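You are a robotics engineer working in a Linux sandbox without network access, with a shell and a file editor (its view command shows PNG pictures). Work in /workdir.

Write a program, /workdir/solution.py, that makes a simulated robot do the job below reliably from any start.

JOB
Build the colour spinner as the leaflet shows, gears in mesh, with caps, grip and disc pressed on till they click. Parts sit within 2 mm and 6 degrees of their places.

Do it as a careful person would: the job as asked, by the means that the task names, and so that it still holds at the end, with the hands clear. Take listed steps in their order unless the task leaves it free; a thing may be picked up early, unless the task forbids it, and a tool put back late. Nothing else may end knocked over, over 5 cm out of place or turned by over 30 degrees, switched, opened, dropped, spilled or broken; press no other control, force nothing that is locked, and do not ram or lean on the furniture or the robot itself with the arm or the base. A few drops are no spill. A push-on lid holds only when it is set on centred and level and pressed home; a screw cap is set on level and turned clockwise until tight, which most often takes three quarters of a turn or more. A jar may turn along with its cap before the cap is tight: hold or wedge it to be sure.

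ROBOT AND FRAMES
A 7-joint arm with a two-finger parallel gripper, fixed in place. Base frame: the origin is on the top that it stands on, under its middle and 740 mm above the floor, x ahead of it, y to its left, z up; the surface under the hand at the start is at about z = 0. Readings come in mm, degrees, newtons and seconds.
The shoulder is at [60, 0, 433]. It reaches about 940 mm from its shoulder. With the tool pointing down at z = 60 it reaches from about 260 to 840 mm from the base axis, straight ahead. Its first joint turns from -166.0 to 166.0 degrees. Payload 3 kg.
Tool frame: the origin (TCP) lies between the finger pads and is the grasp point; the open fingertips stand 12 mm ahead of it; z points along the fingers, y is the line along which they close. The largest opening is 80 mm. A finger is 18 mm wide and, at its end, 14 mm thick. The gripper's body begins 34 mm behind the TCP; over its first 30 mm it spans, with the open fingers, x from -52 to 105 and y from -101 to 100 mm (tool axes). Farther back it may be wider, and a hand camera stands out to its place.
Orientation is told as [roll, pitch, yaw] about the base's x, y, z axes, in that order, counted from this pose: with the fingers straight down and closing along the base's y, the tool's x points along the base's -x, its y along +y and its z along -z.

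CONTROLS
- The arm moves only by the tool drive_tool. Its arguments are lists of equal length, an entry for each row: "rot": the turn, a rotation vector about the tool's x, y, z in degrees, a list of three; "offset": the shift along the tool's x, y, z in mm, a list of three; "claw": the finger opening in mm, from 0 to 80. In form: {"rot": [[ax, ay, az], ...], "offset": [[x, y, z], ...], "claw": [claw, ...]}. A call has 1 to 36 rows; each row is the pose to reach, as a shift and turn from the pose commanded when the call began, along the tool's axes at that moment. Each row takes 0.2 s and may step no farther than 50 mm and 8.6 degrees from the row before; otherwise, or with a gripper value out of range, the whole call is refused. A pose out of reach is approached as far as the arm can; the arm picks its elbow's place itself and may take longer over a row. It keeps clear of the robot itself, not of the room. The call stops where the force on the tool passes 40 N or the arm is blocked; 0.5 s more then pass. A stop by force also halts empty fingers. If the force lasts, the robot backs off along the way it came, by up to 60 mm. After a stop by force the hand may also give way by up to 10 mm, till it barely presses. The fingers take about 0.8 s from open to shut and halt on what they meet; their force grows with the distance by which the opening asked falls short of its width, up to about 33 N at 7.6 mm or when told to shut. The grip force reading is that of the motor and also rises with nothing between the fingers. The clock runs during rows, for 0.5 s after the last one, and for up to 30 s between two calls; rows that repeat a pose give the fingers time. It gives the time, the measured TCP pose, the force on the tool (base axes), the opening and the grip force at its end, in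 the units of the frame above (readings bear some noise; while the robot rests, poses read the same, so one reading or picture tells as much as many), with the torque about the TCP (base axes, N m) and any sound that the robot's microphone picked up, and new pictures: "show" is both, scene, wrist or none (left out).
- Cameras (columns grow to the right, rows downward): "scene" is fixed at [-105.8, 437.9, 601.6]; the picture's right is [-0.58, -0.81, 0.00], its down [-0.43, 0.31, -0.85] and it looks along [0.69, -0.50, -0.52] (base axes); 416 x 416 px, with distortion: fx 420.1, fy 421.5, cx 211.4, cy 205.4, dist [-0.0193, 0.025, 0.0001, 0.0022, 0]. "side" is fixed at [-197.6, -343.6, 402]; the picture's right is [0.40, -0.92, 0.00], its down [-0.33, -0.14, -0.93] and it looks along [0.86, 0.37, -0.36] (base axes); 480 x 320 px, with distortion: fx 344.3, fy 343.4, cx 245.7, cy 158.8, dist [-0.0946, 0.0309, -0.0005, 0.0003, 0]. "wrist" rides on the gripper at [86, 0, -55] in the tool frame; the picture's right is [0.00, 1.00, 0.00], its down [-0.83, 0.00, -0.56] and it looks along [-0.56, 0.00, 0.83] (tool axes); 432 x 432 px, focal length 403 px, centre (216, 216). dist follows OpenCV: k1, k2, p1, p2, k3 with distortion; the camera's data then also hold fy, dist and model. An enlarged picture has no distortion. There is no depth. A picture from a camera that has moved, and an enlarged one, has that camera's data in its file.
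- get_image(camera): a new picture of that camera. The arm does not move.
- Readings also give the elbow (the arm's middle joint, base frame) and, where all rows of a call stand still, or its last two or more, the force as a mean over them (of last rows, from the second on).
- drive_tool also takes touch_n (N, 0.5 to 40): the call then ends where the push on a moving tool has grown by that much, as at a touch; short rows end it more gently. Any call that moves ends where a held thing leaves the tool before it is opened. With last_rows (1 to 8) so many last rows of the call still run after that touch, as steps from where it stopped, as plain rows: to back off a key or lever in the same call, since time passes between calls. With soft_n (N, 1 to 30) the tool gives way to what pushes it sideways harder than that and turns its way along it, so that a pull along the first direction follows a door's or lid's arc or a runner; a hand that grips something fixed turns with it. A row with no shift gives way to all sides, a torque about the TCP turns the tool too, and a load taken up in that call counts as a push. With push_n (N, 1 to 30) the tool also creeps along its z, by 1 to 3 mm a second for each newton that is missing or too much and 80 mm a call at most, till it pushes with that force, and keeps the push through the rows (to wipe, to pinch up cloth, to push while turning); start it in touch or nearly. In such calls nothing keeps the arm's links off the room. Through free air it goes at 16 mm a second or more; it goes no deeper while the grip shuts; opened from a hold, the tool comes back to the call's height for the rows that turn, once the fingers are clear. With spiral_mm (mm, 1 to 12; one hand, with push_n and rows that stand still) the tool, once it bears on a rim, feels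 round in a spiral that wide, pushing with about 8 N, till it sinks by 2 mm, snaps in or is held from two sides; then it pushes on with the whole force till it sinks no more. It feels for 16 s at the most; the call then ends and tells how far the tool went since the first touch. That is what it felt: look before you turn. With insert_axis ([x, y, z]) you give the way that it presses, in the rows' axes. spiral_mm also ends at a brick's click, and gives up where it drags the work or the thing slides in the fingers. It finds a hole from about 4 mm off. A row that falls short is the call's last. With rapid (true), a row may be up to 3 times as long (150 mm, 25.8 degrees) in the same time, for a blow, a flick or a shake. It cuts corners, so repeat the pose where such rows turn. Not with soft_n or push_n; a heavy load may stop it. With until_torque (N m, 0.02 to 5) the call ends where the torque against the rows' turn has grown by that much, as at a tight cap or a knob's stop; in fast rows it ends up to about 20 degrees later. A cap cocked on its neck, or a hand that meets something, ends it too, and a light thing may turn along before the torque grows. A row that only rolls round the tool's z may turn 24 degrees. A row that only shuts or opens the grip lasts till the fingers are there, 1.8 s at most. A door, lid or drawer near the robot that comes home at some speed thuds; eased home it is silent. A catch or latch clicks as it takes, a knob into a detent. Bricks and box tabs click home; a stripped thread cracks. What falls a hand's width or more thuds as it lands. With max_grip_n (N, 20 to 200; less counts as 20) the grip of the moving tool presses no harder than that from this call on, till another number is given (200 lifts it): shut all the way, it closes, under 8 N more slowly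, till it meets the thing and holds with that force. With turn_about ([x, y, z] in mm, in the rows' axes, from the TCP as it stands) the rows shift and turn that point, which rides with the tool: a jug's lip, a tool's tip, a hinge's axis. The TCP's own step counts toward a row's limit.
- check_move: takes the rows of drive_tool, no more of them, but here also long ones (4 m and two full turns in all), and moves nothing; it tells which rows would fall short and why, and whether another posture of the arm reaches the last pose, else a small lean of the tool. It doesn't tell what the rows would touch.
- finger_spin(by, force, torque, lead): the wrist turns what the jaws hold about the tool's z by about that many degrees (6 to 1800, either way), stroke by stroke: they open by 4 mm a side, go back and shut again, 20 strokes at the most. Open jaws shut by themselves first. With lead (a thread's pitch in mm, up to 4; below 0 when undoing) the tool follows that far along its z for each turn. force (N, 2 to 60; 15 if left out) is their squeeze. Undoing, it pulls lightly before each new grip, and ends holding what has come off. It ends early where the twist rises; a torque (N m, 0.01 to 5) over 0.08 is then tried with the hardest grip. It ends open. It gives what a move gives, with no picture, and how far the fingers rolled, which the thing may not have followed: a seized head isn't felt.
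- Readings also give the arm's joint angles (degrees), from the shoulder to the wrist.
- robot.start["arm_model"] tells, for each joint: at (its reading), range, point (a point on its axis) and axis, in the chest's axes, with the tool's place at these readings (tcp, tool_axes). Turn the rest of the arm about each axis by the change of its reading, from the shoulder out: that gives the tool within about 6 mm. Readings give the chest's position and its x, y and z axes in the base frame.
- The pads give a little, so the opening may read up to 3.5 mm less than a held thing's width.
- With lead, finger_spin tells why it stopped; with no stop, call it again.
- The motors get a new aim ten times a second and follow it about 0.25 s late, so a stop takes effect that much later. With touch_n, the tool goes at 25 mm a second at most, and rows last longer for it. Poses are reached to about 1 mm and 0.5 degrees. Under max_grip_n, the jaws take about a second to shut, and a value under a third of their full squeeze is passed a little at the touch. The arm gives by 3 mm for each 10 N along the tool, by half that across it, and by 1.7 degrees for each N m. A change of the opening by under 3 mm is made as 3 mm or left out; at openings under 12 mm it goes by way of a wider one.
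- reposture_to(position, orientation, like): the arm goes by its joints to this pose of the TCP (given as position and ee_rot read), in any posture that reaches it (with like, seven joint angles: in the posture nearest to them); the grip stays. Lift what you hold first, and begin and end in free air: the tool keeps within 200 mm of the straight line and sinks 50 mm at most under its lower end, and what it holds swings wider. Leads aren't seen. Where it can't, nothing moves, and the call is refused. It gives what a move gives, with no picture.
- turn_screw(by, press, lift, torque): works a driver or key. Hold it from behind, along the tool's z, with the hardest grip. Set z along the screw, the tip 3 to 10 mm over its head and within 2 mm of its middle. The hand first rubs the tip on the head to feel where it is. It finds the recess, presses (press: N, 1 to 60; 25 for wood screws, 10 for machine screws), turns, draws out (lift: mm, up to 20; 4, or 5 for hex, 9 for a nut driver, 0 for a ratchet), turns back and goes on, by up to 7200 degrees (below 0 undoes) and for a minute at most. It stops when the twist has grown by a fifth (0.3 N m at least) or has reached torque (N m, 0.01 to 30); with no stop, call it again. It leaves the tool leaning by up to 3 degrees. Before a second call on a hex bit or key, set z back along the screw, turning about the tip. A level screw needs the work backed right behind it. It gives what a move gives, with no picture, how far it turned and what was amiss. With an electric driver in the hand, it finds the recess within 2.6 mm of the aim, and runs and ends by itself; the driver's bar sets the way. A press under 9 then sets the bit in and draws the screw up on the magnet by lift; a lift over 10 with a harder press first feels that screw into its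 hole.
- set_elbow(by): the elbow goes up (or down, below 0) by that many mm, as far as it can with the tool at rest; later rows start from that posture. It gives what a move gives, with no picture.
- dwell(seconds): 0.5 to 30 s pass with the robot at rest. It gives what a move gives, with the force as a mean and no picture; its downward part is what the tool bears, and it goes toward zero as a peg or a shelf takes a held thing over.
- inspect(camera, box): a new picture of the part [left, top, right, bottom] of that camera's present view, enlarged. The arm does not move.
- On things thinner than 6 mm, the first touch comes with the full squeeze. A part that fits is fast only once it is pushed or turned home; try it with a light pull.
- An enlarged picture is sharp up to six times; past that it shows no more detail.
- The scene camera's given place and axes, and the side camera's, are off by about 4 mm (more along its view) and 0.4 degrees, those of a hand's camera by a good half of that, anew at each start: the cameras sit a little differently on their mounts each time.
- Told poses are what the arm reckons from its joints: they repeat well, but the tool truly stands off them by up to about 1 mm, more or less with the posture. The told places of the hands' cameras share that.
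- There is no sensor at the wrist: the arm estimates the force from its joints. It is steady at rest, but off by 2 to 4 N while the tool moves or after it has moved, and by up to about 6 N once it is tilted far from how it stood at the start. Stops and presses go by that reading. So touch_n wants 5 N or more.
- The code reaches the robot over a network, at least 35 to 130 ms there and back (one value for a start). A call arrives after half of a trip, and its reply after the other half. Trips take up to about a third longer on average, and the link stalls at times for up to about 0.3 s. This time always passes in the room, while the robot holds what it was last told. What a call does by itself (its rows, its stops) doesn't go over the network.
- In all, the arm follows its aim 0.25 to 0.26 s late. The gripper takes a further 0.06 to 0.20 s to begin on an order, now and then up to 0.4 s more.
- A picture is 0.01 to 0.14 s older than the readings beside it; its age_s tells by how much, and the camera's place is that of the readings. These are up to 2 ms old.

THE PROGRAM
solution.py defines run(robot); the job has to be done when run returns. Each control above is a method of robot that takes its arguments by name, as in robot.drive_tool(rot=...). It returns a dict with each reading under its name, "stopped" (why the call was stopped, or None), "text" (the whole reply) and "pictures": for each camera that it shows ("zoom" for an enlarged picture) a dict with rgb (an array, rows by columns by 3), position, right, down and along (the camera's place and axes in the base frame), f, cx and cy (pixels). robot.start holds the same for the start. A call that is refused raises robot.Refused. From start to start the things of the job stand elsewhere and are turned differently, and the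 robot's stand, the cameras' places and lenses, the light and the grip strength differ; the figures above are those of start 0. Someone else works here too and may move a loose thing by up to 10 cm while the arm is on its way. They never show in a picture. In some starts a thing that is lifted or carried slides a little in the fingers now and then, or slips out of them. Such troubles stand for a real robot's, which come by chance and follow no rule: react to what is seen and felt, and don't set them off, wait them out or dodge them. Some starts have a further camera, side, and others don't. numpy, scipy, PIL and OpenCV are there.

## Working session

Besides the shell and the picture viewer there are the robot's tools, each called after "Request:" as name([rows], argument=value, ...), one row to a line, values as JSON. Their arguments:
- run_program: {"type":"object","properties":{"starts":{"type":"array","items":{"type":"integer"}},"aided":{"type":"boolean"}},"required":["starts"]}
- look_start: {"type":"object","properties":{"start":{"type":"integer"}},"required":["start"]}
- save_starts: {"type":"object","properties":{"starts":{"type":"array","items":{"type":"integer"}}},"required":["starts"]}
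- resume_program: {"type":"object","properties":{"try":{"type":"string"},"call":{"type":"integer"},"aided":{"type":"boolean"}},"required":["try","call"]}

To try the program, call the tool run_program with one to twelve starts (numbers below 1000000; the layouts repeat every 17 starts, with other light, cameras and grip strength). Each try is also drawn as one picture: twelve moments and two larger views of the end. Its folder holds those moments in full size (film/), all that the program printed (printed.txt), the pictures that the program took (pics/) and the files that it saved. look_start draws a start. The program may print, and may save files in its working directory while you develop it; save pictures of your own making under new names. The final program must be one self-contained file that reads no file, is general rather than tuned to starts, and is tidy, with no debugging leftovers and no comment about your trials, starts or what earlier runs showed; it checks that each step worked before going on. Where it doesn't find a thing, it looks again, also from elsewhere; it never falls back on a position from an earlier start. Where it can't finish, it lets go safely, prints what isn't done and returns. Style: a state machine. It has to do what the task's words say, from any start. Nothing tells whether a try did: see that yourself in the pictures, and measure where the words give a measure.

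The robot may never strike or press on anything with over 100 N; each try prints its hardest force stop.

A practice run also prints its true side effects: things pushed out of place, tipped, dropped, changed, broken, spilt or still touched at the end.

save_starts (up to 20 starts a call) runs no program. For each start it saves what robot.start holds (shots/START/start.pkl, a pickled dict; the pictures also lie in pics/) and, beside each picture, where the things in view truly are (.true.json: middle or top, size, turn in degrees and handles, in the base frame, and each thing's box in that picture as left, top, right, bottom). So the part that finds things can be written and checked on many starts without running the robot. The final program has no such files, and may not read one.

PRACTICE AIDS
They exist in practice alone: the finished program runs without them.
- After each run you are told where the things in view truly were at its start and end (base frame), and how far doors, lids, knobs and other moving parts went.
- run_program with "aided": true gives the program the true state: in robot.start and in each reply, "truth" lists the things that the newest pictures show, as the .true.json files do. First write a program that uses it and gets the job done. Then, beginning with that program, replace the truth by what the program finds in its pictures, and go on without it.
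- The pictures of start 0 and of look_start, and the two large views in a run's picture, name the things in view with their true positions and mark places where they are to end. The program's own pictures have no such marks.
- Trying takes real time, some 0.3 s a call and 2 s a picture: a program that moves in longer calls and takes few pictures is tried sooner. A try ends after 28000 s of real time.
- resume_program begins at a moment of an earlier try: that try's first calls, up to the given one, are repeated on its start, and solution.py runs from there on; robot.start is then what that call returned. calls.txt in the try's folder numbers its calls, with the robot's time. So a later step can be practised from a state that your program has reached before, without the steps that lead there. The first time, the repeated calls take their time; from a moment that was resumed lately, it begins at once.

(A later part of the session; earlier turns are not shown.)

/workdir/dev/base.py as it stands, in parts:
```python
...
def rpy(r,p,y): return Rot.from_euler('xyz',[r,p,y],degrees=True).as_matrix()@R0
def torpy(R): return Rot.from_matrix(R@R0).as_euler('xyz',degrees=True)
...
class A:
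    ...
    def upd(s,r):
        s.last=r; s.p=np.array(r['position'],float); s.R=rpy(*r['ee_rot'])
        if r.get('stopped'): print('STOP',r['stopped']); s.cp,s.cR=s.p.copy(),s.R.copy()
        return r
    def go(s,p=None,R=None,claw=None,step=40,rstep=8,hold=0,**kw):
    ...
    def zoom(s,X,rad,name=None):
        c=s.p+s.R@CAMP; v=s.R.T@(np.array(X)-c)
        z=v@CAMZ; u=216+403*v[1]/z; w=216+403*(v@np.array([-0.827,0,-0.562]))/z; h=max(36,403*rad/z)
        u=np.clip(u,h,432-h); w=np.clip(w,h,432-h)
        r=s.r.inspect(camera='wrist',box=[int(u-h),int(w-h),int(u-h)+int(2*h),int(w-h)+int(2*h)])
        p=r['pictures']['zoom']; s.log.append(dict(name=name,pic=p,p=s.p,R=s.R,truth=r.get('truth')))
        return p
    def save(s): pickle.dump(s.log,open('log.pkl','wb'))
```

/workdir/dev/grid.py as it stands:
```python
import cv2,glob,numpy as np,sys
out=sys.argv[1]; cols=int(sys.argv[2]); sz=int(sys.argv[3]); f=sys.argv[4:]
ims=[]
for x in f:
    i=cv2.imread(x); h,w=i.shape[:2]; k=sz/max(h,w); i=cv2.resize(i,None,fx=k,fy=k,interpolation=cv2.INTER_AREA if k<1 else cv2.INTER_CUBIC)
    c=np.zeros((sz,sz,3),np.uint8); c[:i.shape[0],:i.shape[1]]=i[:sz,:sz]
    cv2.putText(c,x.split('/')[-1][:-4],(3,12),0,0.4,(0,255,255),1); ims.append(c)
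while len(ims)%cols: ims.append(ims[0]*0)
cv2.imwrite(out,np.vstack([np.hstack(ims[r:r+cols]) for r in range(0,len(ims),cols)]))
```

View /workdir/pics/g.png

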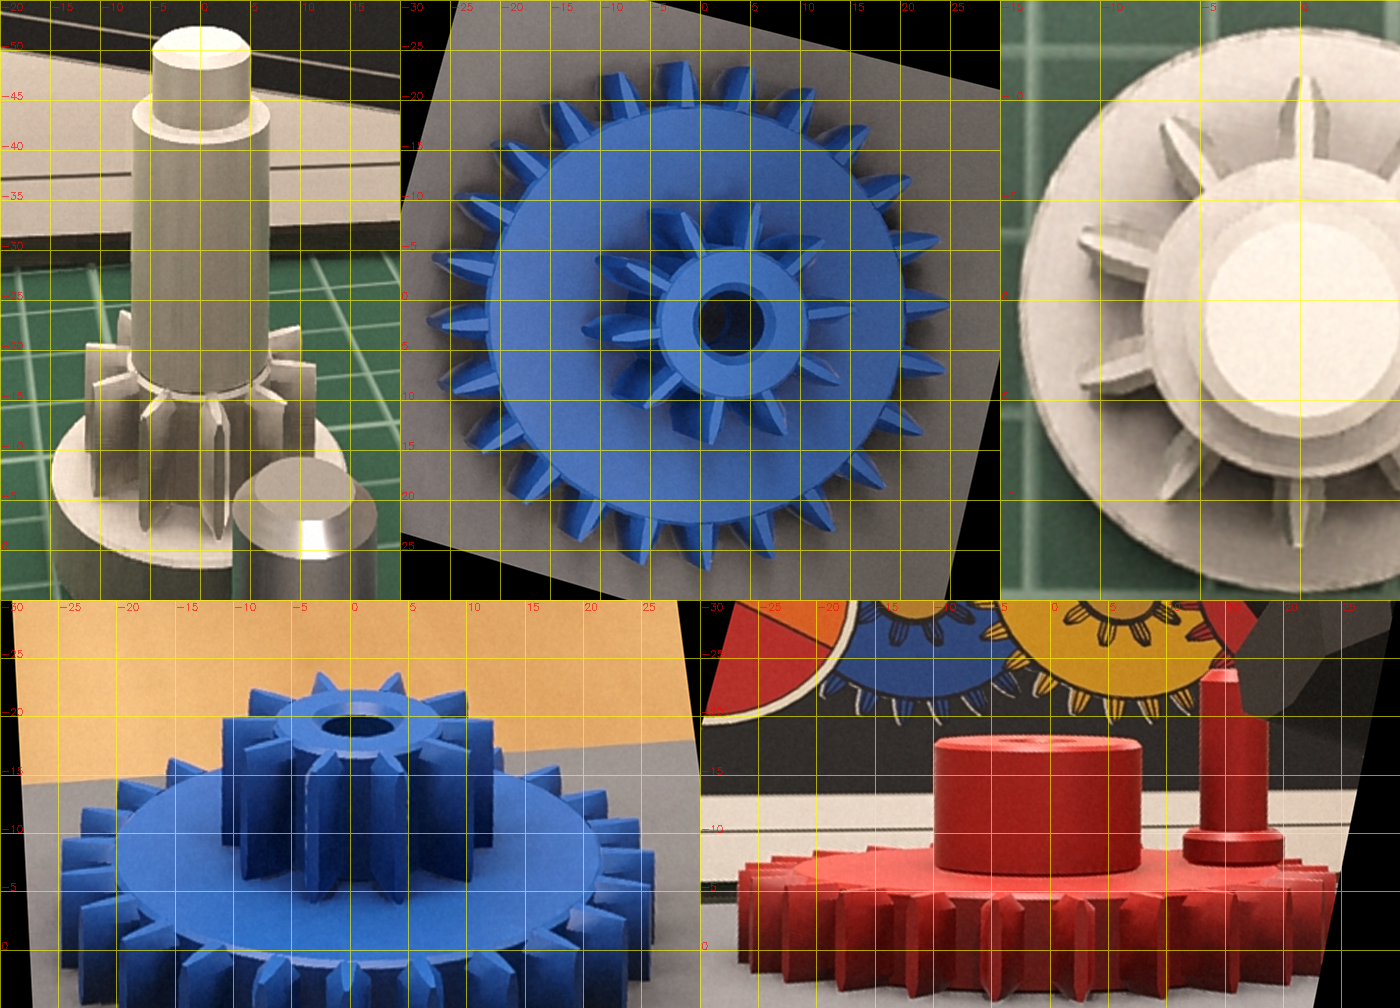

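```bash
cd /workdir; cat > dev/e5.py <<'E'
def campose(p):
    Rc=np.stack([p['right'],p['down'],p['along']],1)
    s,c=0.5620,0.8271
    M=np.array([[0,-c,-s],[1,0,0],[0,-s,c]])
    R=Rc@M.T
    return p['position']-R@np.array([86,0,-54.5]),R
def rel(a,d,rot=(0,0,0),n=1,hold=0,**kw):
    f=[(i+1)/n for i in range(n)]+[1]*hold
    d=a.R.T@np.array(d,float)
    return a.upd(a.r.drive_tool(rot=[(np.array(rot)*t).tolist() for t in f],offset=[(d*t).tolist() for t in f],claw=[a.claw]*len(f),**kw))
def run(robot):
    a=A(robot)
    def both(tag):
        p=robot.get_image(camera='wrist')['pictures']['wrist']; P,R=campose(p)
        print(tag,a.last['time'],a.last['position'],a.last['ee_rot'],'cam',np.round(P,2),np.round(torpy(R),2),a.last['contact_force'])
    a.go([560,0,150],rpy(0,0,0)); both('move')
    for i in range(3): a.upd(robot.dwell(seconds=0.5)); both('dwell')
    for d in ([.3,0,0],[.3,0,0],[-.3,0,0],[0,.5,0],[0,-.5,0],[0,0,-5],[0,0,-20]):
        rel(a,d); both(str(d))
    a.upd(robot.dwell(seconds=0.5)); both('dwell')
    a.cp,a.cR=a.p,a.R
    a.go([400,20,50],claw=0); both('move')
    r=rel(a,[0,0,-35],n=12,touch_n=5); print(r['text'])
    r=a.upd(robot.dwell(seconds=0.5)); print(r['text'])
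    r=rel(a,[0,0,0],n=5,push_n=10); print(r['text'])
    r=rel(a,[0,0,60],n=3); print(r['text'])
    print(robot.check_move(rot=[[0,0,0],[0,0,0]],offset=[[0,0,-100],[200,0,50]],claw=[0,0]))
    r=rel(a,[-190,-90,0],n=8); print(r['text'])
    r=rel(a,[0,0,-50],n=4); print(r['text'])
    r=rel(a,[0,0,0],n=1); print(r['text'])
E
cat dev/base.py dev/e5.py > solution.py
```

```text
(no output)
```

Request:
run_program(starts=[0])

```text
start 0: the program ran to its end; ended at 27 s after 34 calls; force stops 0; side effects: none; picture: runs/007_start0/film.png
truly, at the start (base frame, mm): gear plate middle [495.0, -60.0, 46.0], turned -180.0 degrees; tall pinion middle [465.0, -159.0, 26.0], turned 89.0 degrees; short spacer middle [780.0, 120.0, 5.0], turned 114.0 degrees; medium spacer middle [286.0, 20.0, 22.0], turned -90.0 degrees; long spacer middle [654.0, -10.0, 27.0], turned -87.0 degrees; double gear middle [787.0, -46.0, 22.0], turned 115.0 degrees; double gear middle [235.0, -70.0, 22.0], turned -180.0 degrees; crank gear middle [335.0, -70.0, 25.0], turned -180.0 degrees; axle cap middle [673.0, 107.0, 7.0], turned 12.0 degrees; axle cap middle [489.0, 65.0, 19.0], turned -26.0 degrees; axle cap middle [215.0, -129.0, 7.0], turned -85.0 degrees; crank grip middle [439.0, 59.0, 20.0], turned -178.0 degrees; colour disc middle [605.0, 38.0, 18.0], turned 180.0 degrees; gear project board middle [495.0, -20.0, 10.0], turned 180.0 degrees
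truly, at the end (base frame, mm): gear plate middle [495.0, -60.0, 46.0], turned 180.0 degrees; tall pinion middle [465.0, -159.0, 26.0], turned 89.0 degrees; short spacer middle [780.0, 120.0, 5.0], turned 114.0 degrees; medium spacer middle [286.0, 20.0, 22.0], turned -90.0 degrees; long spacer middle [654.0, -10.0, 27.0], turned -87.0 degrees; double gear middle [787.0, -46.0, 22.0], turned 115.0 degrees; double gear middle [235.0, -70.0, 22.0], turned 180.0 degrees; crank gear middle [335.0, -70.0, 25.0], turned 180.0 degrees; axle cap middle [673.0, 107.0, 7.0], turned 12.0 degrees; axle cap middle [489.0, 65.0, 19.0], turned -27.0 degrees; axle cap middle [215.0, -129.0, 7.0], turned -85.0 degrees; crank grip middle [438.0, 58.0, 20.0], turned -143.0 degrees; colour disc middle [605.0, 38.0, 18.0], turned 180.0 degrees; gear project board middle [495.0, -20.0, 10.0], turned 180.0 degrees; colour spinner leaflet middle [411.0, -306.0, 133.0], turned 176.0 degrees; orange t-shirt middle [49.0, -338.0, 32.0], its own corners (two of the hem, then the upper outer ends) [[45.0, -259.0, 1.0], [53.0, -331.0, 1.0], [-49.0, -387.0, 1.0], [126.0, -283.0, 1.0]], the middle of its top edge [27.0, -422.0, 5.0], 20% lying open
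 13.2, 624.0]
joints allow a turn about the tool's z of: [190.0, -290.0]
chest position: [-0.2, -0.1, 432.9]
chest axes: [[1.0, 0.0, 0.0001], [0.0, 1.0, 0.0], [-0.0001, 0.0, 1.0]]
time: 22.1
position: [399.5, 20.6, 80.7]
ee_rot: [0.0, -0.1, 0.0]
contact_force: [0.6, 0.3, -0.4]
moment: [-0.06, 0.13, -0.06]
opening: 0.0
grasp_force: 25.8
joint angles: [3.1, 26.6, 2.2, 160.1, 8.2, -6.8, -3.0]
elbow: [275.0, 15.0, 679.1]
joints allow a turn about the tool's z of: [180.0, -280.0]
chest position: [-0.1, -0.1, 432.9]
chest axes: [[1.0, 0.0, 0.0], [0.0, 1.0, 0.0], [0.0, 0.0, 1.0]]
{'stopped': None, 'text': 'would fall short: row 2 (row 2: joint 4, 6 at its end (1 is at the shoulder); short by 91.0 mm and 0.0 degrees; no clear posture reaches the last pose from here)', 'would fall short': 'row 2 (row 2: joint 4, 6 at its end (1 is at the shoulder); short by 91.0 mm and 0.0 degrees; no clear posture reaches the last pose from here)', 'pictures': {}}
time: 24.5
position: [267.6, -43.9, 81.2]
ee_rot: [-0.1, 0.5, 0.2]
contact_force: [2.6, 1.6, -2.2]
moment: [-0.21, 0.33, 0.01]
opening: 0.0
grasp_force: 25.7
joint angles: [-44.5, 38.0, 38.2, 173.8, 44.6, -33.1, -52.3]
elbow: [270.9, -136.0, 642.1]
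out of reach, approached as far as the arm can: row 6 (row 6: joint 4, 6 at its end (1 is at the shoulder); short by 11.0 mm and 1.0 degrees)
joints allow a turn about the tool's z of: [170.0, -150.0]
chest position: [-0.1, -0.1, 432.9]
chest axes: [[1.0, -0.0001, 0.0], [0.0001, 1.0, 0.0], [0.0, 0.0, 1.0]]
time: 25.9
position: [268.3, -43.9, 41.0]
ee_rot: [0.1, 0.9, 0.1]
contact_force: [1.4, 0.2, -1.4]
moment: [-0.05, 0.26, -0.04]
opening: 0.0
grasp_force: 25.4
joint angles: [-14.0, 41.5, 2.6, 172.0, 3.3, -32.7, -15.0]
elbow: [324.0, -62.0, 615.1]
out of reach, approached as far as the arm can: row 4 (row 4: joint 4, 6 at its end (1 is at the shoulder); short by 10.0 mm and 0.0 degrees)
joints allow a turn about the tool's z of: [140.0, -40.0]
chest position: [-0.1, -0.1, 432.9]
chest axes: [[1.0, 0.0001, 0.0], [-0.0001, 1.0, 0.0], [0.0, 0.0, 1.0]]
time: 26.7
position: [268.1, -43.9, 40.9]
ee_rot: [0.1, 0.8, 0.1]
contact_force: [1.4, 0.3, -1.5]
mean force: [1.36, 0.24, -1.59]
moment: [-0.05, 0.25, -0.04]
opening: 0.0
grasp_force: 26.1
joint angles: [-14.1, 41.6, 2.6, 172.0, 3.4, -32.7, -15.0]
elbow: [324.0, -62.0, 615.1]
joints allow a turn about the tool's z of: [140.0, -40.0]
chest position: [-0.1, -0.1, 432.9]
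chest axes: [[1.0, 0.0, 0.0], [0.0, 1.0, 0.0], [0.0, 0.0, 1.0]]
```

```bash
cd /workdir; grep -v "^chest\|^elbow\|^moment" runs/007_start0/printed.txt | tr '\n' '|' | sed 's/|time/\ntime/g; s/|\[/\n[/g; s/|dwell/\ndwell/g;s/|move/\nmove/g'
```

```text
move 1.8 [559.7, -0.6, 149.9] [0.1, 0.0, 0.1] cam [559.68  -1.1  149.89] [-0.02  0.01  0.08] [1.5, 2.4, -1.1]
dwell 3.0 [559.6, -0.2, 150.1] [0.0, -0.1, 0.1] cam [559.64  -0.66 150.17] [-0.08 -0.05  0.08] [1.5, 2.6, -0.9]
dwell 4.3 [559.6, -0.2, 150.1] [0.0, -0.1, 0.1] cam [559.63  -0.66 150.17] [-0.08 -0.04  0.08] [1.4, 2.6, -1.0]
dwell 5.6 [559.6, -0.2, 150.1] [0.0, -0.1, 0.1] cam [559.63  -0.66 150.17] [-0.08 -0.04  0.08] [1.6, 2.7, -1.0]
[0.3, 0, 0] 6.5 [559.6, -0.2, 150.1] [0.0, -0.1, 0.1] cam [559.63  -0.66 150.17] [-0.08 -0.04  0.08] [1.6, 2.7, -0.9]
[0.3, 0, 0] 7.4 [560.0, 0.7, 150.0] [0.0, -0.1, 0.1] cam [5.6024e+02 1.4000e-01 1.5007e+02] [-0.08 -0.05  0.08] [0.7, 0.7, -0.8]
[-0.3, 0, 0] 8.4 [560.0, 0.6, 150.0] [0.0, -0.1, 0.1] cam [5.6025e+02 1.4000e-01 1.5008e+02] [-0.08 -0.05  0.07] [0.5, 0.5, -0.6]
[0, 0.5, 0] 9.3 [560.0, 0.6, 150.0] [0.0, -0.1, 0.1] cam [5.6025e+02 1.4000e-01 1.5008e+02] [-0.08 -0.05  0.08] [0.7, 0.8, -0.7]
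[0, -0.5, 0] 10.3 [560.0, 0.6, 150.0] [0.0, -0.1, 0.1] cam [5.6025e+02 1.4000e-01 1.5008e+02] [-0.08 -0.05  0.07] [0.7, 0.5, -0.8]
[0, 0, -5] 11.2 [559.8, -0.2, 144.8] [0.0, -0.1, 0.1] cam [ 5.6006e+02 -3.8000e-01  1.4511e+02] [-0.08 -0.07  0.06] [1.4, 1.9, 0.3]
[0, 0, -20] 12.2 [560.3, -0.2, 125.0] [0.0, -0.1, 0.1] cam [559.94  -0.56 124.98] [-0.08 -0.05  0.08] [2.0, 0.9, -0.1]
dwell 13.4 [559.9, -0.0, 124.9] [0.0, -0.1, 0.1] cam [559.96  -0.57 125.  ] [-0.09 -0.07  0.07] [1.9, 1.6, 0.3]
move 15.2 [399.7, 20.3, 50.7] [0.0, -0.2, -0.1] cam [399.97  19.7   50.43] [-0.07 -0.08 -0.02] [1.0, 1.3, -0.7]|STOP stopped in row 11: the force on the tool changed by as much as was asked; the commanded pose now lies on the row's line, as far along as the tool got
time: 18.2|position: [400.3, 20.6, 24.5]|ee_rot: [0.0, 0.0, 0.0]|contact_force: [0.2, 1.3, 1.7]|opening: 0.0|grasp_force: 26.2|joint angles: [2.0, 39.6, 2.9, 154.2, 7.6, -13.9, -3.1]|joints allow a turn about the tool's z of: [190.0, -290.0]|stopped in row 11: the force on the tool changed by as much as was asked; the commanded pose now lies on the row's line, as far along as the tool got
time: 19.3|position: [400.4, 20.6, 24.5]|ee_rot: [0.0, 0.0, 0.0]|contact_force: [1.0, 1.4, -0.5]|mean force: [0.99, 1.38, -0.32]|opening: 0.0|grasp_force: 25.7|joint angles: [2.0, 39.6, 2.9, 154.2, 7.6, -13.9, -3.1]
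time: 20.9|position: [400.4, 20.6, 24.5]|ee_rot: [0.0, -0.1, 0.0]|contact_force: [-1.3, 1.4, 10.7]|mean force: [-1.36, 1.28, 9.78]|opening: 0.0|grasp_force: 25.8|joint angles: [2.0, 39.6, 2.9, 154.2, 7.6, -14.0, -3.1]|joints allow a turn about the tool's z of: [190.0, -290.0]
time: 22.1|position: [399.5, 20.6, 80.7]|ee_rot: [0.0, -0.1, 0.0]|contact_force: [0.6, 0.3, -0.4]|opening: 0.0|grasp_force: 25.8|joint angles: [3.1, 26.6, 2.2, 160.1, 8.2, -6.8, -3.0]|joints allow a turn about the tool's z of: [180.0, -280.0]|{'stopped': None, 'text': 'would fall short: row 2 (row 2: joint 4, 6 at its end (1 is at the shoulder); short by 91.0 mm and 0.0 degrees; no clear posture reaches the last pose from here)', 'would fall short': 'row 2 (row 2: joint 4, 6 at its end (1 is at the shoulder); short by 91.0 mm and 0.0 degrees; no clear posture reaches the last pose from here)', 'pictures': {}}
time: 24.5|position: [267.6, -43.9, 81.2]|ee_rot: [-0.1, 0.5, 0.2]|contact_force: [2.6, 1.6, -2.2]|opening: 0.0|grasp_force: 25.7|joint angles: [-44.5, 38.0, 38.2, 173.8, 44.6, -33.1, -52.3]|out of reach, approached as far as the arm can: row 6 (row 6: joint 4, 6 at its end (1 is at the shoulder); short by 11.0 mm and 1.0 degrees)|joints allow a turn about the tool's z of: [170.0, -150.0]
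time: 25.9|position: [268.3, -43.9, 41.0]|ee_rot: [0.1, 0.9, 0.1]|contact_force: [1.4, 0.2, -1.4]|opening: 0.0|grasp_force: 25.4|joint angles: [-14.0, 41.5, 2.6, 172.0, 3.3, -32.7, -15.0]|out of reach, approached as far as the arm can: row 4 (row 4: joint 4, 6 at its end (1 is at the shoulder); short by 10.0 mm and 0.0 degrees)|joints allow a turn about the tool's z of: [140.0, -40.0]
time: 26.7|position: [268.1, -43.9, 40.9]|ee_rot: [0.1, 0.8, 0.1]|contact_force: [1.4, 0.3, -1.5]|mean force: [1.36, 0.24, -1.59]|opening: 0.0|grasp_force: 26.1|joint angles: [-14.1, 41.6, 2.6, 172.0, 3.4, -32.7, -15.0]|joints allow a turn about the tool's z of: [140.0, -40.0]|
```

```bash
cd /workdir; python3 - <<'E'
import pickle,numpy as np,sys
sys.path.insert(0,'dev')
from base import *
for s in range(17):
    st=pickle.load(open(f'shots/{s}/start.pkl','rb')); p=st['pictures']['wrist']; R=rpy(*st['ee_rot']); am=st['arm_model']
    print(s,np.round(R.T@(p['position']-st['position']),1),np.round(R.T@p['along'],3),p['f'],p['rgb'].shape[0],p.get('dist'),st['chest position'],np.round(np.array(am['tcp'])+st['chest position']-st['position'],1))
E
cat > dev/e6.py <<'E'
def rz(y): return Rot.from_euler('z',y,degrees=True).as_matrix()
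def run(robot):
    a=A(robot)
    def go(p=None,R=None,**k):
        a.cp,a.cR=a.p.copy(),a.R.copy()
        r=a.go(p,R,**k)
        extra=[l for l in r['text'].split('\n') if l.split(':')[0] not in('time','position','ee_rot','contact_force','moment','opening','grasp_force','joint angles','elbow','chest position','chest axes','mean force') and not l.startswith(('joints allow','stopped in'))]
        if extra: print('   >>',extra,[k for k in r if k not in robot.start])
        return r
    def pr(t): r=a.last; print(t,r['time'],r['position'],r['ee_rot'],r['contact_force'],r['opening'],r['grasp_force'])
    def held(n): a.zoom(a.p+a.R@[0,0,10],22,n)
    def pick(n,X,zt,w,R,dx=0):
        P=np.array([X[0],X[1],zt+12.])+R[:,0]*dx
        go([a.p[0],a.p[1],140]); go([P[0],P[1],140],R,claw=w+14); go(P+[0,0,20],R); go(P,R,step=10,hold=1); held(n+'0')
        go(P,R,claw=0,hold=1); pr(n+' grasp'); held(n+'1'); go([P[0],P[1],140],R); pr(' lifted')
    def put(n,x,zb,ztop,off,R,w,force=6,y=-60):
        go([x,y,140],R); go([x,y,ztop+off+5],R,hold=1); go([x,y,ztop+off+4],R)
        r=go([x,y,zb+off-1.5],R,step=5,touch_n=force); pr(n+' down want %.1f'%(zb+off))
        return r
    def rel(w): go(claw=w+10,hold=1); go(a.p+[0,0,50])
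    ax=[495+52,495+17.35,495-17.35,495-52]; R=rpy(0,0,0)
    pick('pinion',[465,-159],28,14,R); put('pinion',ax[0],22,62,40,R,14); rel(14)
    pick('green',[780,120],2,16,R,dx=1.5); put('green',ax[1],22,59,14,R,16); held('g'); rel(16)
    pick('blue',[787,-46],21.5,23,rpy(0,0,0)); put('blue',ax[1],32,59,21.5,R,23); a.zoom([ax[1],-60,40],40,'b'); rel(23)
    Rt=rpy(0,20,0)
    pick('orange',[286,20],20,16,Rt,dx=3); held('o')
    a.save()
E
cat dev/base.py dev/e6.py > solution.py
```

```text
0 [ 85.8  -0.4 -54.4] [-0.561 -0.001  0.827] 402.7 432 None [-0.1, -0.1, 432.9] [ 0.   0.  -0.2]
1 [ 85.3   0.1 -54.6] [-0.562  0.     0.827] 402.7 432 None [0.1, -0.0, 433.0] [-0.   0.   0.1]
2 [ 85.3   0.3 -54.4] [-0.563 -0.     0.827] 402.7 432 None [-0.0, 0.3, 433.3] [-0.1  0.2  0.2]
3 [ 85.1  -0.5 -54.8] [-0.56   0.     0.828] 402.7 432 None [0.0, 0.1, 433.0] [0.2 0.  0.1]
4 [ 85.    0.5 -54.7] [-0.564  0.002  0.826] 402.7 432 None [-0.1, -0.1, 433.2] [ 0.1 -0.1  0.2]
5 [ 85.1  -0.6 -54.7] [-0.561  0.001  0.828] 402.7 432 None [0.0, -0.1, 433.0] [-0.1 -0.3  0. ]
6 [ 85.   -0.3 -54.6] [-0.562 -0.     0.827] 402.7 432 None [-0.0, -0.0, 433.2] [0.  0.  0.3]
7 [ 86.   -0.7 -54.7] [-0.562 -0.001  0.827] 402.7 432 None [0.0, -0.0, 432.9] [ 0.   0.  -0.1]
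8 [ 85.9  -0.7 -54.4] [-0.562 -0.     0.827] 402.7 432 None [0.1, -0.2, 433.0] [ 0.1 -0.5  0. ]
9 [ 85.7   0.7 -54.6] [-0.564 -0.001  0.826] 402.7 432 None [-0.0, -0.0, 433.1] [0.  0.1 0.1]
10 [ 85.3  -0.6 -54.9] [-0.563 -0.     0.826] 402.7 432 None [-0.1, -0.1, 432.9] [-0.1 -0.3  0.1]
11 [ 86.1   0.2 -54.6] [-0.563 -0.     0.827] 402.7 432 None [-0.0, -0.0, 433.0] [0.2 0.  0. ]
12 [ 85.6  -0.7 -54.6] [-0.563 -0.     0.826] 402.7 432 None [-0.0, -0.0, 433.0] [-0.1 -0.3  0. ]
13 [ 86.2  -0.1 -54.3] [-0.562  0.001  0.827] 402.7 432 None [0.1, -0.1, 433.0] [ 0.3 -0.4 -0.1]
14 [ 84.8  -0.3 -54.8] [-0.561 -0.     0.828] 402.7 432 None [-0.1, 0.1, 433.1] [0.1 0.  0.2]
15 [ 85.4   0.3 -54.5] [-0.561  0.001  0.828] 402.7 432 None [0.0, 0.1, 432.9] [ 0.1  0.1 -0.1]
16 [ 85.3  -0.7 -54.5] [-0.562  0.     0.827] 402.7 432 None [0.1, -0.0, 433.2] [ 0.2 -0.1  0.3]
```

Request:
run_program(starts=[0])

```text
start 0: the program ran to its end; ended at 59 s after 53 calls; force stops 0; side effects: gear spacer is still touched; picture: runs/008_start0/film.png
truly, at the start (base frame, mm): gear plate middle [495.0, -60.0, 46.0], turned -180.0 degrees; tall pinion middle [465.0, -159.0, 26.0], turned 89.0 degrees; short spacer middle [780.0, 120.0, 5.0], turned 114.0 degrees; medium spacer middle [286.0, 20.0, 22.0], turned -90.0 degrees; long spacer middle [654.0, -10.0, 27.0], turned -87.0 degrees; double gear middle [787.0, -46.0, 22.0], turned 115.0 degrees; double gear middle [235.0, -70.0, 22.0], turned -180.0 degrees; crank gear middle [335.0, -70.0, 25.0], turned -180.0 degrees; axle cap middle [673.0, 107.0, 7.0], turned 12.0 degrees; axle cap middle [489.0, 65.0, 19.0], turned -26.0 degrees; axle cap middle [215.0, -129.0, 7.0], turned -85.0 degrees; crank grip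 middle [439.0, 59.0, 20.0], turned -178.0 degrees; colour disc middle [605.0, 38.0, 18.0], turned 180.0 degrees; gear project board middle [495.0, -20.0, 10.0], turned 180.0 degrees
truly, at the end (base frame, mm): gear plate middle [495.0, -60.0, 46.0], turned 180.0 degrees; tall pinion middle [547.0, -60.0, 48.0], turned 89.0 degrees; medium spacer middle [285.0, 20.0, 128.0], turned -90.0 degrees; long spacer middle [654.0, -10.0, 27.0], turned -87.0 degrees; double gear middle [512.0, -60.0, 42.0], turned 114.0 degrees; double gear middle [235.0, -70.0, 22.0], turned -180.0 degrees; crank gear middle [335.0, -70.0, 25.0], turned -180.0 degrees; axle cap middle [673.0, 107.0, 7.0], turned 12.0 degrees; axle cap middle [489.0, 65.0, 19.0], turned -26.0 degrees; axle cap middle [215.0, -129.0, 7.0], turned -85.0 degrees; crank grip middle [438.0, 58.0, 20.0], turned -143.0 degrees; colour disc middle [605.0, 38.0, 18.0], turned -180.0 degrees; gear project board middle [495.0, -20.0, 10.0], turned -180.0 degrees; colour spinner leaflet middle [411.0, -308.0, 133.0], turned 176.0 degrees; orange t-shirt middle [49.0, -338.0, 32.0], its own corners (two of the hem, then the upper outer ends) [[45.0, -259.0, 1.0], [53.0, -331.0, 1.0], [-49.0, -387.0, 1.0], [126.0, -283.0, 1.0]], the middle of its top edge [27.0, -422.0, 5.0], 20% lying open
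pinion grasp 7.2 [464.5, -159.3, 40.3] [0.0, -0.2, 0.2] [0.3, 1.8, 1.3] 13.3 33.2
 lifted 8.6 [465.3, -159.4, 139.4] [0.3, 0.2, -0.4] [1.6, -0.1, -0.5] 13.3 32.6
STOP stopped in row 3: the force on the tool changed by as much as was asked; the commanded pose now lies on the row's line, as far along as the tool got
pinion down want 62.0 13.1 [547.3, -59.9, 100.4] [0.0, -0.2, -0.2] [0.0, 1.6, 0.3] 13.3 33.0
green grasp 22.4 [779.2, 119.4, 14.7] [0.1, -0.3, -0.1] [2.6, 0.9, -0.8] 15.0 32.7
 lifted 24.0 [777.5, 120.6, 139.3] [0.0, 0.1, -0.1] [0.6, 1.1, -2.4] 15.0 33.0
STOP stopped in row 9: the force on the tool changed by as much as was asked; the commanded pose now lies on the row's line, as far along as the tool got
green down want 36.0 31.1 [512.1, -59.9, 36.3] [0.0, 0.0, 0.1] [-0.3, 0.5, -1.7] 15.0 32.5
blue grasp 40.6 [787.0, -46.1, 33.3] [0.1, 0.0, 0.1] [0.2, 0.7, 0.4] 22.1 33.1
 lifted 42.0 [786.7, -45.3, 139.9] [0.0, 0.1, 0.1] [1.1, 1.0, -1.3] 22.1 32.9
blue down want 53.5 48.1 [512.7, -59.8, 53.1] [-0.3, -0.2, 0.1] [1.3, 1.6, -0.3] 22.1 33.0
orange grasp 57.2 [283.4, 20.0, 33.2] [0.1, 20.0, -0.3] [-1.3, 3.6, -0.1] 15.3 33.1
 lifted 58.6 [282.3, 19.6, 139.4] [-0.3, 19.7, 0.1] [1.9, 1.3, -0.9] 15.3 33.2
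```

```bash
cd /workdir; python3 dev/grid.py pics/g.png 4 300 $(ls runs/008_start0/pics/*zoom.png)
```

```text
(no output)
```

View /workdir/pics/g.png

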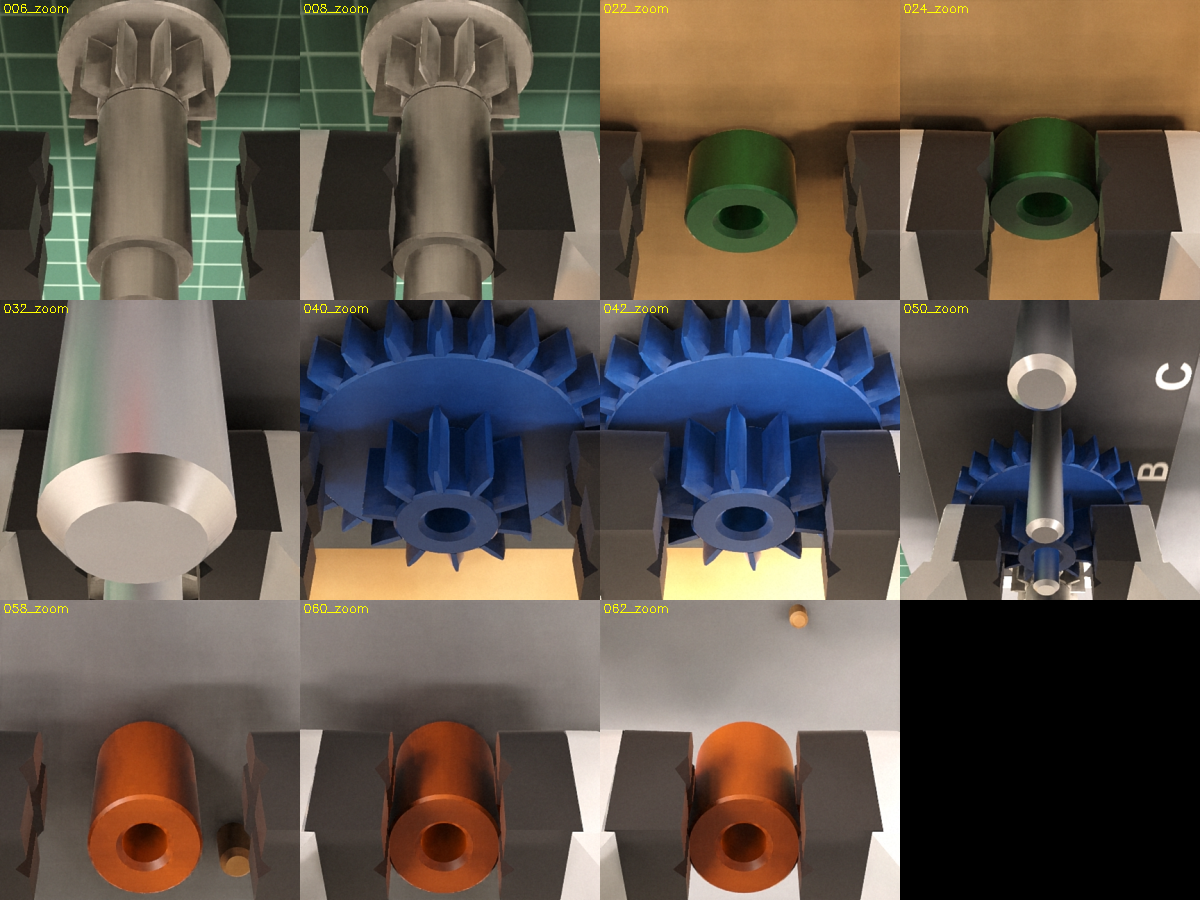

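```bash
cd /workdir; mkdir -p src; cat > src/a_core.py <<'E'
"""Builds the colour spinner: finds the kit with the wrist camera and fits its parts in the leaflet's order.

Lengths are in mm and angles in degrees. A pose is a 4 x 4 matrix. A part's frame has its origin in
the middle of its foot and z along its bore. The plate's frame lies on the table under the plate's
middle, with x from axle A to axle D.
"""
from dataclasses import dataclass, field
from functools import lru_cache
from itertools import product

import cv2
import numpy as np
from scipy.optimize import least_squares
from scipy.spatial.transform import Rotation

X, Y, Z = np.eye(3)
DOWN = np.diag([-1.0, 1.0, -1.0])


# ---------------------------------------------------------------- geometry

def unit(v):
    return np.asarray(v, float) / np.linalg.norm(v)


def wrap(angle, period=360.0):
    return (angle + period / 2) % period - period / 2


def turn(vector):
    """The rotation matrix of a rotation vector."""
    return cv2.Rodrigues(np.radians(np.asarray(vector, float)))[0]


def turn_vector(matrix):
    return Rotation.from_matrix(matrix).as_rotvec(degrees=True)


def swing(a, b):
    """The rotation vector of the shortest turn that takes direction a to direction b."""
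    normal = np.cross(a, b)
    size = np.linalg.norm(normal)
    return (normal / size if size > 1e-9 else X) * np.degrees(np.arctan2(size, np.dot(a, b)))


def angle_between(a, b):
    return float(np.linalg.norm(swing(a, b)))


def heading(v):
    return float(np.degrees(np.arctan2(v[1], v[0])))


def pose(position=(0, 0, 0), axes=np.eye(3)):
    result = np.eye(4)
    result[:3, :3], result[:3, 3] = axes, position
    return result


def inverse(frame):
    return pose(-frame[:3, :3].T @ frame[:3, 3], frame[:3, :3].T)


def apply(frame, points):
    return np.asarray(points, float) @ frame[:3, :3].T + frame[:3, 3]


def shifted(frame, step):
    return pose(frame[:3, 3] + step, frame[:3, :3])


def gap(a, b):
    """The level distance between two points."""
    return float(np.hypot(a[0] - b[0], a[1] - b[1]))


def tool_axes(yaw, pitch=0.0):
    """Fingers down, turned by yaw; a positive pitch raises the camera's side of the hand."""
    return turn(Z * yaw) @ turn(Y * pitch) @ DOWN


def lean_and_yaw(axes):
    lean = swing(-Z, axes[:, 2])
    return lean, heading(-(turn(-lean) @ axes)[:, 0])


def ring(radius, z, count=48, x=0.0):
    angles = np.arange(count) * 2 * np.pi / count
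    return np.stack([x + radius * np.cos(angles), radius * np.sin(angles), np.full(count, float(z))], 1)


def box_skin(low, high, spacing):
    """Points on the faces of a box."""
    ticks = [np.linspace(a, b, int(np.ceil((b - a) / spacing)) + 1) for a, b in zip(low, high)]
    points = np.stack(np.meshgrid(*ticks), -1).reshape(-1, 3)
    return points[(np.isclose(points, low) | np.isclose(points, high)).any(1)]


class Solid:
    """A box or an upright cylinder about a pose, for distance checks."""

    def __init__(self, frame, half, round_=False):
        self.frame, self.half, self.round = frame, np.asarray(half, float), round_
        self.middle = frame[:3, 3]
        self.reach = float(np.linalg.norm(self.half))
        self.top = self.middle[2] + float(np.abs(frame[2, :3]) @ self.half)

    @staticmethod
    def box(frame, low, high):
        low, high = np.asarray(low, float), np.asarray(high, float)
        return Solid(frame @ pose((low + high) / 2), (high - low) / 2)

    @staticmethod
    def rod(frame, radius, bottom, top, x=0.0, y=0.0):
        return Solid(frame @ pose((x, y, (bottom + top) / 2)), (radius, radius, (top - bottom) / 2), True)

    def distance(self, points):
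        local = np.abs((points - self.middle) @ self.frame[:3, :3])
        if self.round:
            over = np.stack([np.hypot(local[..., 0], local[..., 1]), local[..., 2]], -1) - self.half[1:]
        else:
            over = local - self.half
        return np.linalg.norm(np.maximum(over, 0), axis=-1) + np.minimum(over.max(-1), 0)


def clearance(balls, solids, limit=30.0):
    """The least distance between balls (rows of x, y, z, radius) and solids, up to a limit."""
    middle = balls[:, :3].mean(0)
    spread = float((np.linalg.norm(balls[:, :3] - middle, axis=1) + balls[:, 3]).max())
    for solid in solids:
        if solid.distance(middle) - spread < limit:
            limit = min(limit, float((solid.distance(balls[:, :3]) - balls[:, 3]).min()))
    return limit


def as_balls(points, radius):
    return np.column_stack([points, np.full(len(points), float(radius))])


def moved_balls(frame, balls):
    return np.column_stack([apply(frame, balls[:, :3]), balls[:, 3]])
E
cat > src/b_robot.py <<'E'


# ---------------------------------------------------------------- the robot

TIP = 12.0
OPEN = 80.0
CAMERA_MOUNT = pose((85.5, 0.0, -54.6), np.array([[0, 1, 0], [-0.8271, 0, -0.5621], [-0.5621, 0, 0.8271]]).T)
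CAMERA_SLANT = 34.2
STAND = [Solid.box(np.eye(4), (-300, -128, 70), (152, 218, 102)),
         Solid.rod(np.eye(4), 105, 0, 100, 40),
         Solid.rod(np.eye(4), 85, 100, 500, 60)]


@lru_cache(maxsize=None)
def finger_balls(opening):
    pad = box_skin((-9, 0, -6), (9, 14, TIP), 2.3)
    pad[:, 2] = np.minimum(pad[:, 2], TIP + 7 - np.abs(pad[:, 0]))
    finger = np.vstack([as_balls(pad, 0), as_balls(box_skin((-10, 10, -34), (10, 26, -10), 4), 1)])
    finger[:, 1] += opening / 2
    return np.vstack([finger, finger * (1, -1, 1, 1)])


@lru_cache(maxsize=None)
def body_balls():
    """The gripper's body with the box on its back, the camera on its stalk and the flange."""
    body = box_skin((-19, -102, -108), (19, 104, -34), 9)
    body[:, 0] *= 1 + (-34 - body[:, 2]) / 150
    camera = apply(CAMERA_MOUNT, box_skin((-13, -14, -27), (13, 14, -3), 7))
    return np.vstack([as_balls(np.vstack([body, camera, box_skin((-52, -13, -84), (-29, 13, -47), 7)]), 3),
                      as_balls(np.linspace((30, 0, -95), (85, 0, -73), 7), 9),
                      [[0, 0, -140, 52], [0, -55, -135, 40]]])


@lru_cache(maxsize=None)
def hand_balls(opening):
    return np.vstack([finger_balls(opening), body_balls()])


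class Kinematics:
    """The arm's joint chain, to tell beforehand whether a pose lies well within reach."""

    def __init__(self, start):
        model, chest = start['arm_model'], np.array(start['chest position'])
        self.at = np.array(model['at'])
        self.low, self.high = np.array(model['range']).T
        self.points, self.axes = np.array(model['point']) + chest, np.array([unit(a) for a in model['axis']])
        self.tool = pose(np.array(model['tcp']) + chest, np.array(model['tool_axes']).T)
        self.shoulder = self.points[0]

    def chain(self, joints):
        frame, points, axes = np.eye(4), [], []
        for point, axis, change in zip(self.points, self.axes, joints - self.at):
            points.append(apply(frame, point))
            axes.append(frame[:3, :3] @ axis)
            rotation = turn(axis * change)
            frame = frame @ pose(point - rotation @ point, rotation)
        return frame @ self.tool, np.array(points), np.array(axes)

    def azimuth(self, position):
        return heading(position - self.shoulder)

    def unwound(self, frame):
        """The tool's lean and its yaw, the latter on the turn that the last joint can follow."""
        lean, yaw = lean_and_yaw(frame[:3, :3])
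        middle = self.azimuth(frame[:3, 3]) - (self.low[6] + self.high[6]) / 2
        return lean, middle + wrap(yaw - middle)

    def solve(self, frame):
        """Joint angles for a pose, with the elbow up and no joint near its end; else None."""
        azimuth = self.azimuth(frame[:3, 3])
        lean, yaw = self.unwound(frame)
        rest = np.array([azimuth, 30, 0, 125, 0, 30, azimuth - yaw])
        room = np.array([10, 10, 10, 3, 50, 5, 12])
        joints = rest.copy()
        weights = np.array([1, 1, 0.25, 1, 0.7, 1, 1])
        for _ in range(30):
            tool, points, axes = self.chain(joints)
            error = np.r_[frame[:3, 3] - tool[:3, 3], 4 * turn_vector(frame[:3, :3] @ tool[:3, :3].T)]
            if np.abs(error).max() < 1:
                return joints if abs(joints[2]) < 45 else None
            jacobian = np.vstack([np.radians(np.cross(axes, tool[:3, 3] - points)).T, 4 * axes.T]) * weights
            step = weights * (jacobian.T @ np.linalg.solve(jacobian @ jacobian.T + 0.02 * np.eye(6), error))
            joints = np.clip(joints + step * min(1, 25 / np.abs(step).max()), self.low + room, self.high - room)
        return None

    def arm_balls(self, joints):
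        """The wrist and the forearm."""
        tool, points, axes = self.chain(joints)
        wrist = points[5]
        return np.vstack([as_balls(np.linspace(wrist, apply(tool, (0, 0, -215)), 3), 62),
                          as_balls(np.linspace(wrist, wrist - 300 * axes[4], 6), 70),
                          as_balls(wrist + np.outer((-60, 60), axes[5]), 55)])


class Arm:
    """Moves the tool to poses of the base frame."""

    def __init__(self, robot):
        self.robot = robot
        self.kinematics = Kinematics(robot.start)
        self.claw = OPEN
        self.aim = None
        self.take(robot.start, None)

    def take(self, reply, aim):
        """Takes in a reply, and keeps the estimate of the commanded pose close to the readings."""
        self.reply = reply
        self.at = pose(reply['position'], Rotation.from_euler('xyz', reply['ee_rot'], degrees=True).as_matrix() @ DOWN)
        self.opening = reply['opening']
        self.stopped = reply['stopped']
        self.clicked = 'click' in reply['text'].lower()
        self.arrived = aim is not None and not self.stopped and self.is_at(aim, 2.5)
        if self.arrived:
            error = turn_vector(self.at[:3, :3] @ aim[:3, :3].T)
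            self.aim = pose(aim[:3, 3] + 0.25 * (self.at - aim)[:3, 3], turn(0.25 * error) @ aim[:3, :3])
        else:
            self.aim = self.at
        return self.arrived

    def is_at(self, frame, within):
        return (np.linalg.norm((self.at - frame)[:3, 3]) < within
                and np.linalg.norm(turn_vector(self.at[:3, :3].T @ frame[:3, :3])) < within / 2)

    def rows(self, poses):
        steps = [inverse(self.aim) @ frame for frame in poses]
        return dict(rot=[turn_vector(step[:3, :3]).tolist() for step in steps],
                    offset=[step[:3, 3].tolist() for step in steps], claw=[float(self.claw)] * len(steps))

    def follow(self, poses, **options):
        for first in range(0, len(poses), 36):
            batch = poses[first:first + 36]
            if not self.take(self.robot.drive_tool(**self.rows(batch), **options), batch[-1]):
                break
        return self.arrived

    def line(self, start, goal, step=42.0):
        shift, twist = (goal - start)[:3, 3], turn_vector(goal[:3, :3] @ start[:3, :3].T)
        count = int(np.ceil(max(np.linalg.norm(shift) / step, np.linalg.norm(twist) / 7.5, 1e-6)))
        return [pose(start[:3, 3] + shift * share, turn(twist * share) @ start[:3, :3])
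                for share in np.arange(1, count + 1) / count]

    def arc(self, start, goal):
        """Poses from start to goal that keep round the shoulder and turn the way that the wrist can."""
        shoulder = self.kinematics.shoulder

        def values(frame):
            lean, yaw = self.kinematics.unwound(frame)
            return np.r_[gap(frame[:3, 3], shoulder), self.kinematics.azimuth(frame[:3, 3]), frame[2, 3], yaw, lean]

        first, last = values(start), values(goal)
        change = last - first
        length = np.linalg.norm([change[0], np.radians(change[1]) * max(first[0], last[0]), change[2]])
        count = int(np.ceil(max(length / 42, (abs(change[3]) + np.linalg.norm(change[4:])) / 7.5, 1e-6)))
        return [pose(shoulder * (1, 1, 0) + turn(Z * v[1]) @ (v[0], 0, v[2]), turn(v[4:]) @ tool_axes(v[3]))
                for v in np.linspace(first, last, count + 1)[1:]]

    def move(self, *goals, step=42.0, **options):
        """Goes in straight lines through the goals."""
        poses = []
        for goal in goals:
            poses += self.line(poses[-1] if poses else self.aim, goal, step)
        return self.follow(poses, **options)

    def can_follow(self, poses):
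        poses = poses[::-1][::int(np.ceil(len(poses) / 36))][::-1]
        return 'would fall short' not in self.robot.check_move(**self.rows(poses))

    def reposture(self, frame, joints):
        orientation = Rotation.from_matrix(frame[:3, :3] @ DOWN).as_euler('xyz', degrees=True)
        try:
            reply = self.robot.reposture_to(position=frame[:3, 3].tolist(), orientation=orientation.tolist(),
                                            like=joints.tolist())
        except self.robot.Refused:
            return False
        return self.take(reply, frame)

    def set_claw(self, opening):
        self.claw = opening
        return self.follow([self.aim] * 2)

    def rest(self, seconds=0.5):
        return self.take(self.robot.dwell(seconds=seconds), self.aim)
E
cat > dev/collect.py <<'E'
import pickle
def run(robot):
    arm=Arm(robot); K=arm.kinematics; log=[]
    truth={}
    def note(r):
        for t in r.get('truth',[]):
            if 'size' in t: truth[(t['name'],round(t['centre'][0]/20),round(t['centre'][1]/20))]=t
    note(robot.start)
    def shot(name,box=None,**k):
        r=robot.get_image(camera='wrist') if box is None else robot.inspect(camera='wrist',box=box)
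        note(r); log.append(dict(name=name,pic=list(r['pictures'].values())[0],at=arm.at,**k))
    def zoom(name,P,rad,**k):
        v=apply(inverse(arm.at@CAMERA_MOUNT),P); h=int(max(36,403*rad/v[2])); u=np.clip(216+403*v[:2]/v[2],h,432-h).astype(int)
        shot(name,[int(u[0]-h),int(u[1]-h),int(u[0]+h),int(u[1]+h)],**k)
    def get(n): return [t for t in truth.values() if t['name']==n]
    t=get('gear plate')[0]; PL=pose(t['centre'][:2]+[0],turn(Z*t['yaw']))
    def solids():
        s=list(STAND)+[Solid.box(PL,(-330,-140,0),(330,60,65)),Solid.box(PL,(-85,-38,0),(85,38,80))]
        for t in get('colour spinner leaflet')[:1]:
            F=pose(t['centre'][:2]+[0],turn(Z*t['yaw']))@pose((0,-97,0),turn(X*-27))
            s.append(Solid.box(F,(-215,-8,0),(215,150,305)))
        return s
    def travel(T,q):
        S=solids()
        for h in (140,180,230,300,370):
            a=shifted(arm.aim,Z*max(0,h-arm.aim[2,3])); b=shifted(T,Z*max(0,h-T[2,3]))
            mid=arm.arc(a,b)
            if min(clearance(moved_balls(f,hand_balls(80)),S) for f in mid)>10: break
        P=arm.line(arm.aim,a)+mid+arm.line(b,T)+[T]
        if not arm.can_follow(P):
            print('  cannot follow',np.round(T[:3,3]),np.round(q),arm.reply['joint angles'])
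            arm.move(a); ok=arm.reposture(b,q); print('  reposture',ok); arm.move(T)
        else: arm.follow(P)
        if not arm.arrived: print('  not arrived',np.round((arm.at-T)[:3,3],1),arm.stopped)
        print('   q',np.round(q),np.round(arm.reply['joint angles']))
    def look(P,d,slant,yaws):
        S=solids(); best=[]
        for yaw in yaws:
            for s in (0,10,20,30):
              for sg in (1,-1):
                R=tool_axes(yaw,CAMERA_SLANT-slant+s*sg); C=pose((0,0,0),R)@CAMERA_MOUNT
                T=pose(P-C[:3,3]-C[:3,2]*d,R)
                best.append((s*5+abs(K.unwound(T)[1]-K.unwound(arm.at)[1])*.3,T))
        for c,T in sorted(best,key=lambda e:e[0]):
            if clearance(moved_balls(T,hand_balls(80)),S)<15: continue
            ray=np.linspace(P,apply(T@CAMERA_MOUNT,(0,0,0)),30)
            if clearance(as_balls(ray,0),STAND)<3: continue
            q=K.solve(T)
            if q is None or clearance(K.arm_balls(q),S[3:])<10: continue
            travel(T,q); return True
        print('no view',P); return False
    arm.move(shifted(arm.at,Z*max(0,390-arm.at[2,3])))
    az=heading(PL[:3,3]); az=45*round(az/45)
    look(turn(Z*az)@(480,0,0),570,8,[az]); shot('search')
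    yaw=heading(-PL[:3,0])
    for x in (-220,0,220):
        look(apply(PL,(x,10,0)),470,0,[yaw]); shot('survey')
    for dy,sl,d in ((0,34,230),(90,34,230),(180,34,230),(90,5,230),(0,50,230),(0,34,170)):
        if look(apply(PL,(0,-15,22)),d,sl,[yaw+dy]): arm.rest(); zoom('plate',apply(PL,(0,-15,22)),95)
    names=('tall pinion','short spacer','medium spacer','long spacer','double gear','crank gear','axle cap','crank grip','colour disc')
    parts=sorted([t for t in truth.values() if t['name'] in names],key=lambda t:apply(inverse(PL),t['centre'])[0])
    done=[]
    for t in parts:
        P=np.array(t['centre'],float)
        if any(gap(P,d)<12 for d in done): continue
        done.append(P)
        if look(P,220,34.2,np.arange(0,360,30)+len(done)*7):
            if len(done)%2: shot('look')
            zoom('part',P,max(t['size'])/2+10,truth=t)
    pickle.dump(dict(log=log,truth=list(truth.values())),open('log.pkl','wb'))
E
cat src/a_core.py src/b_robot.py dev/collect.py > solution.py
```

```text
(no output)
```

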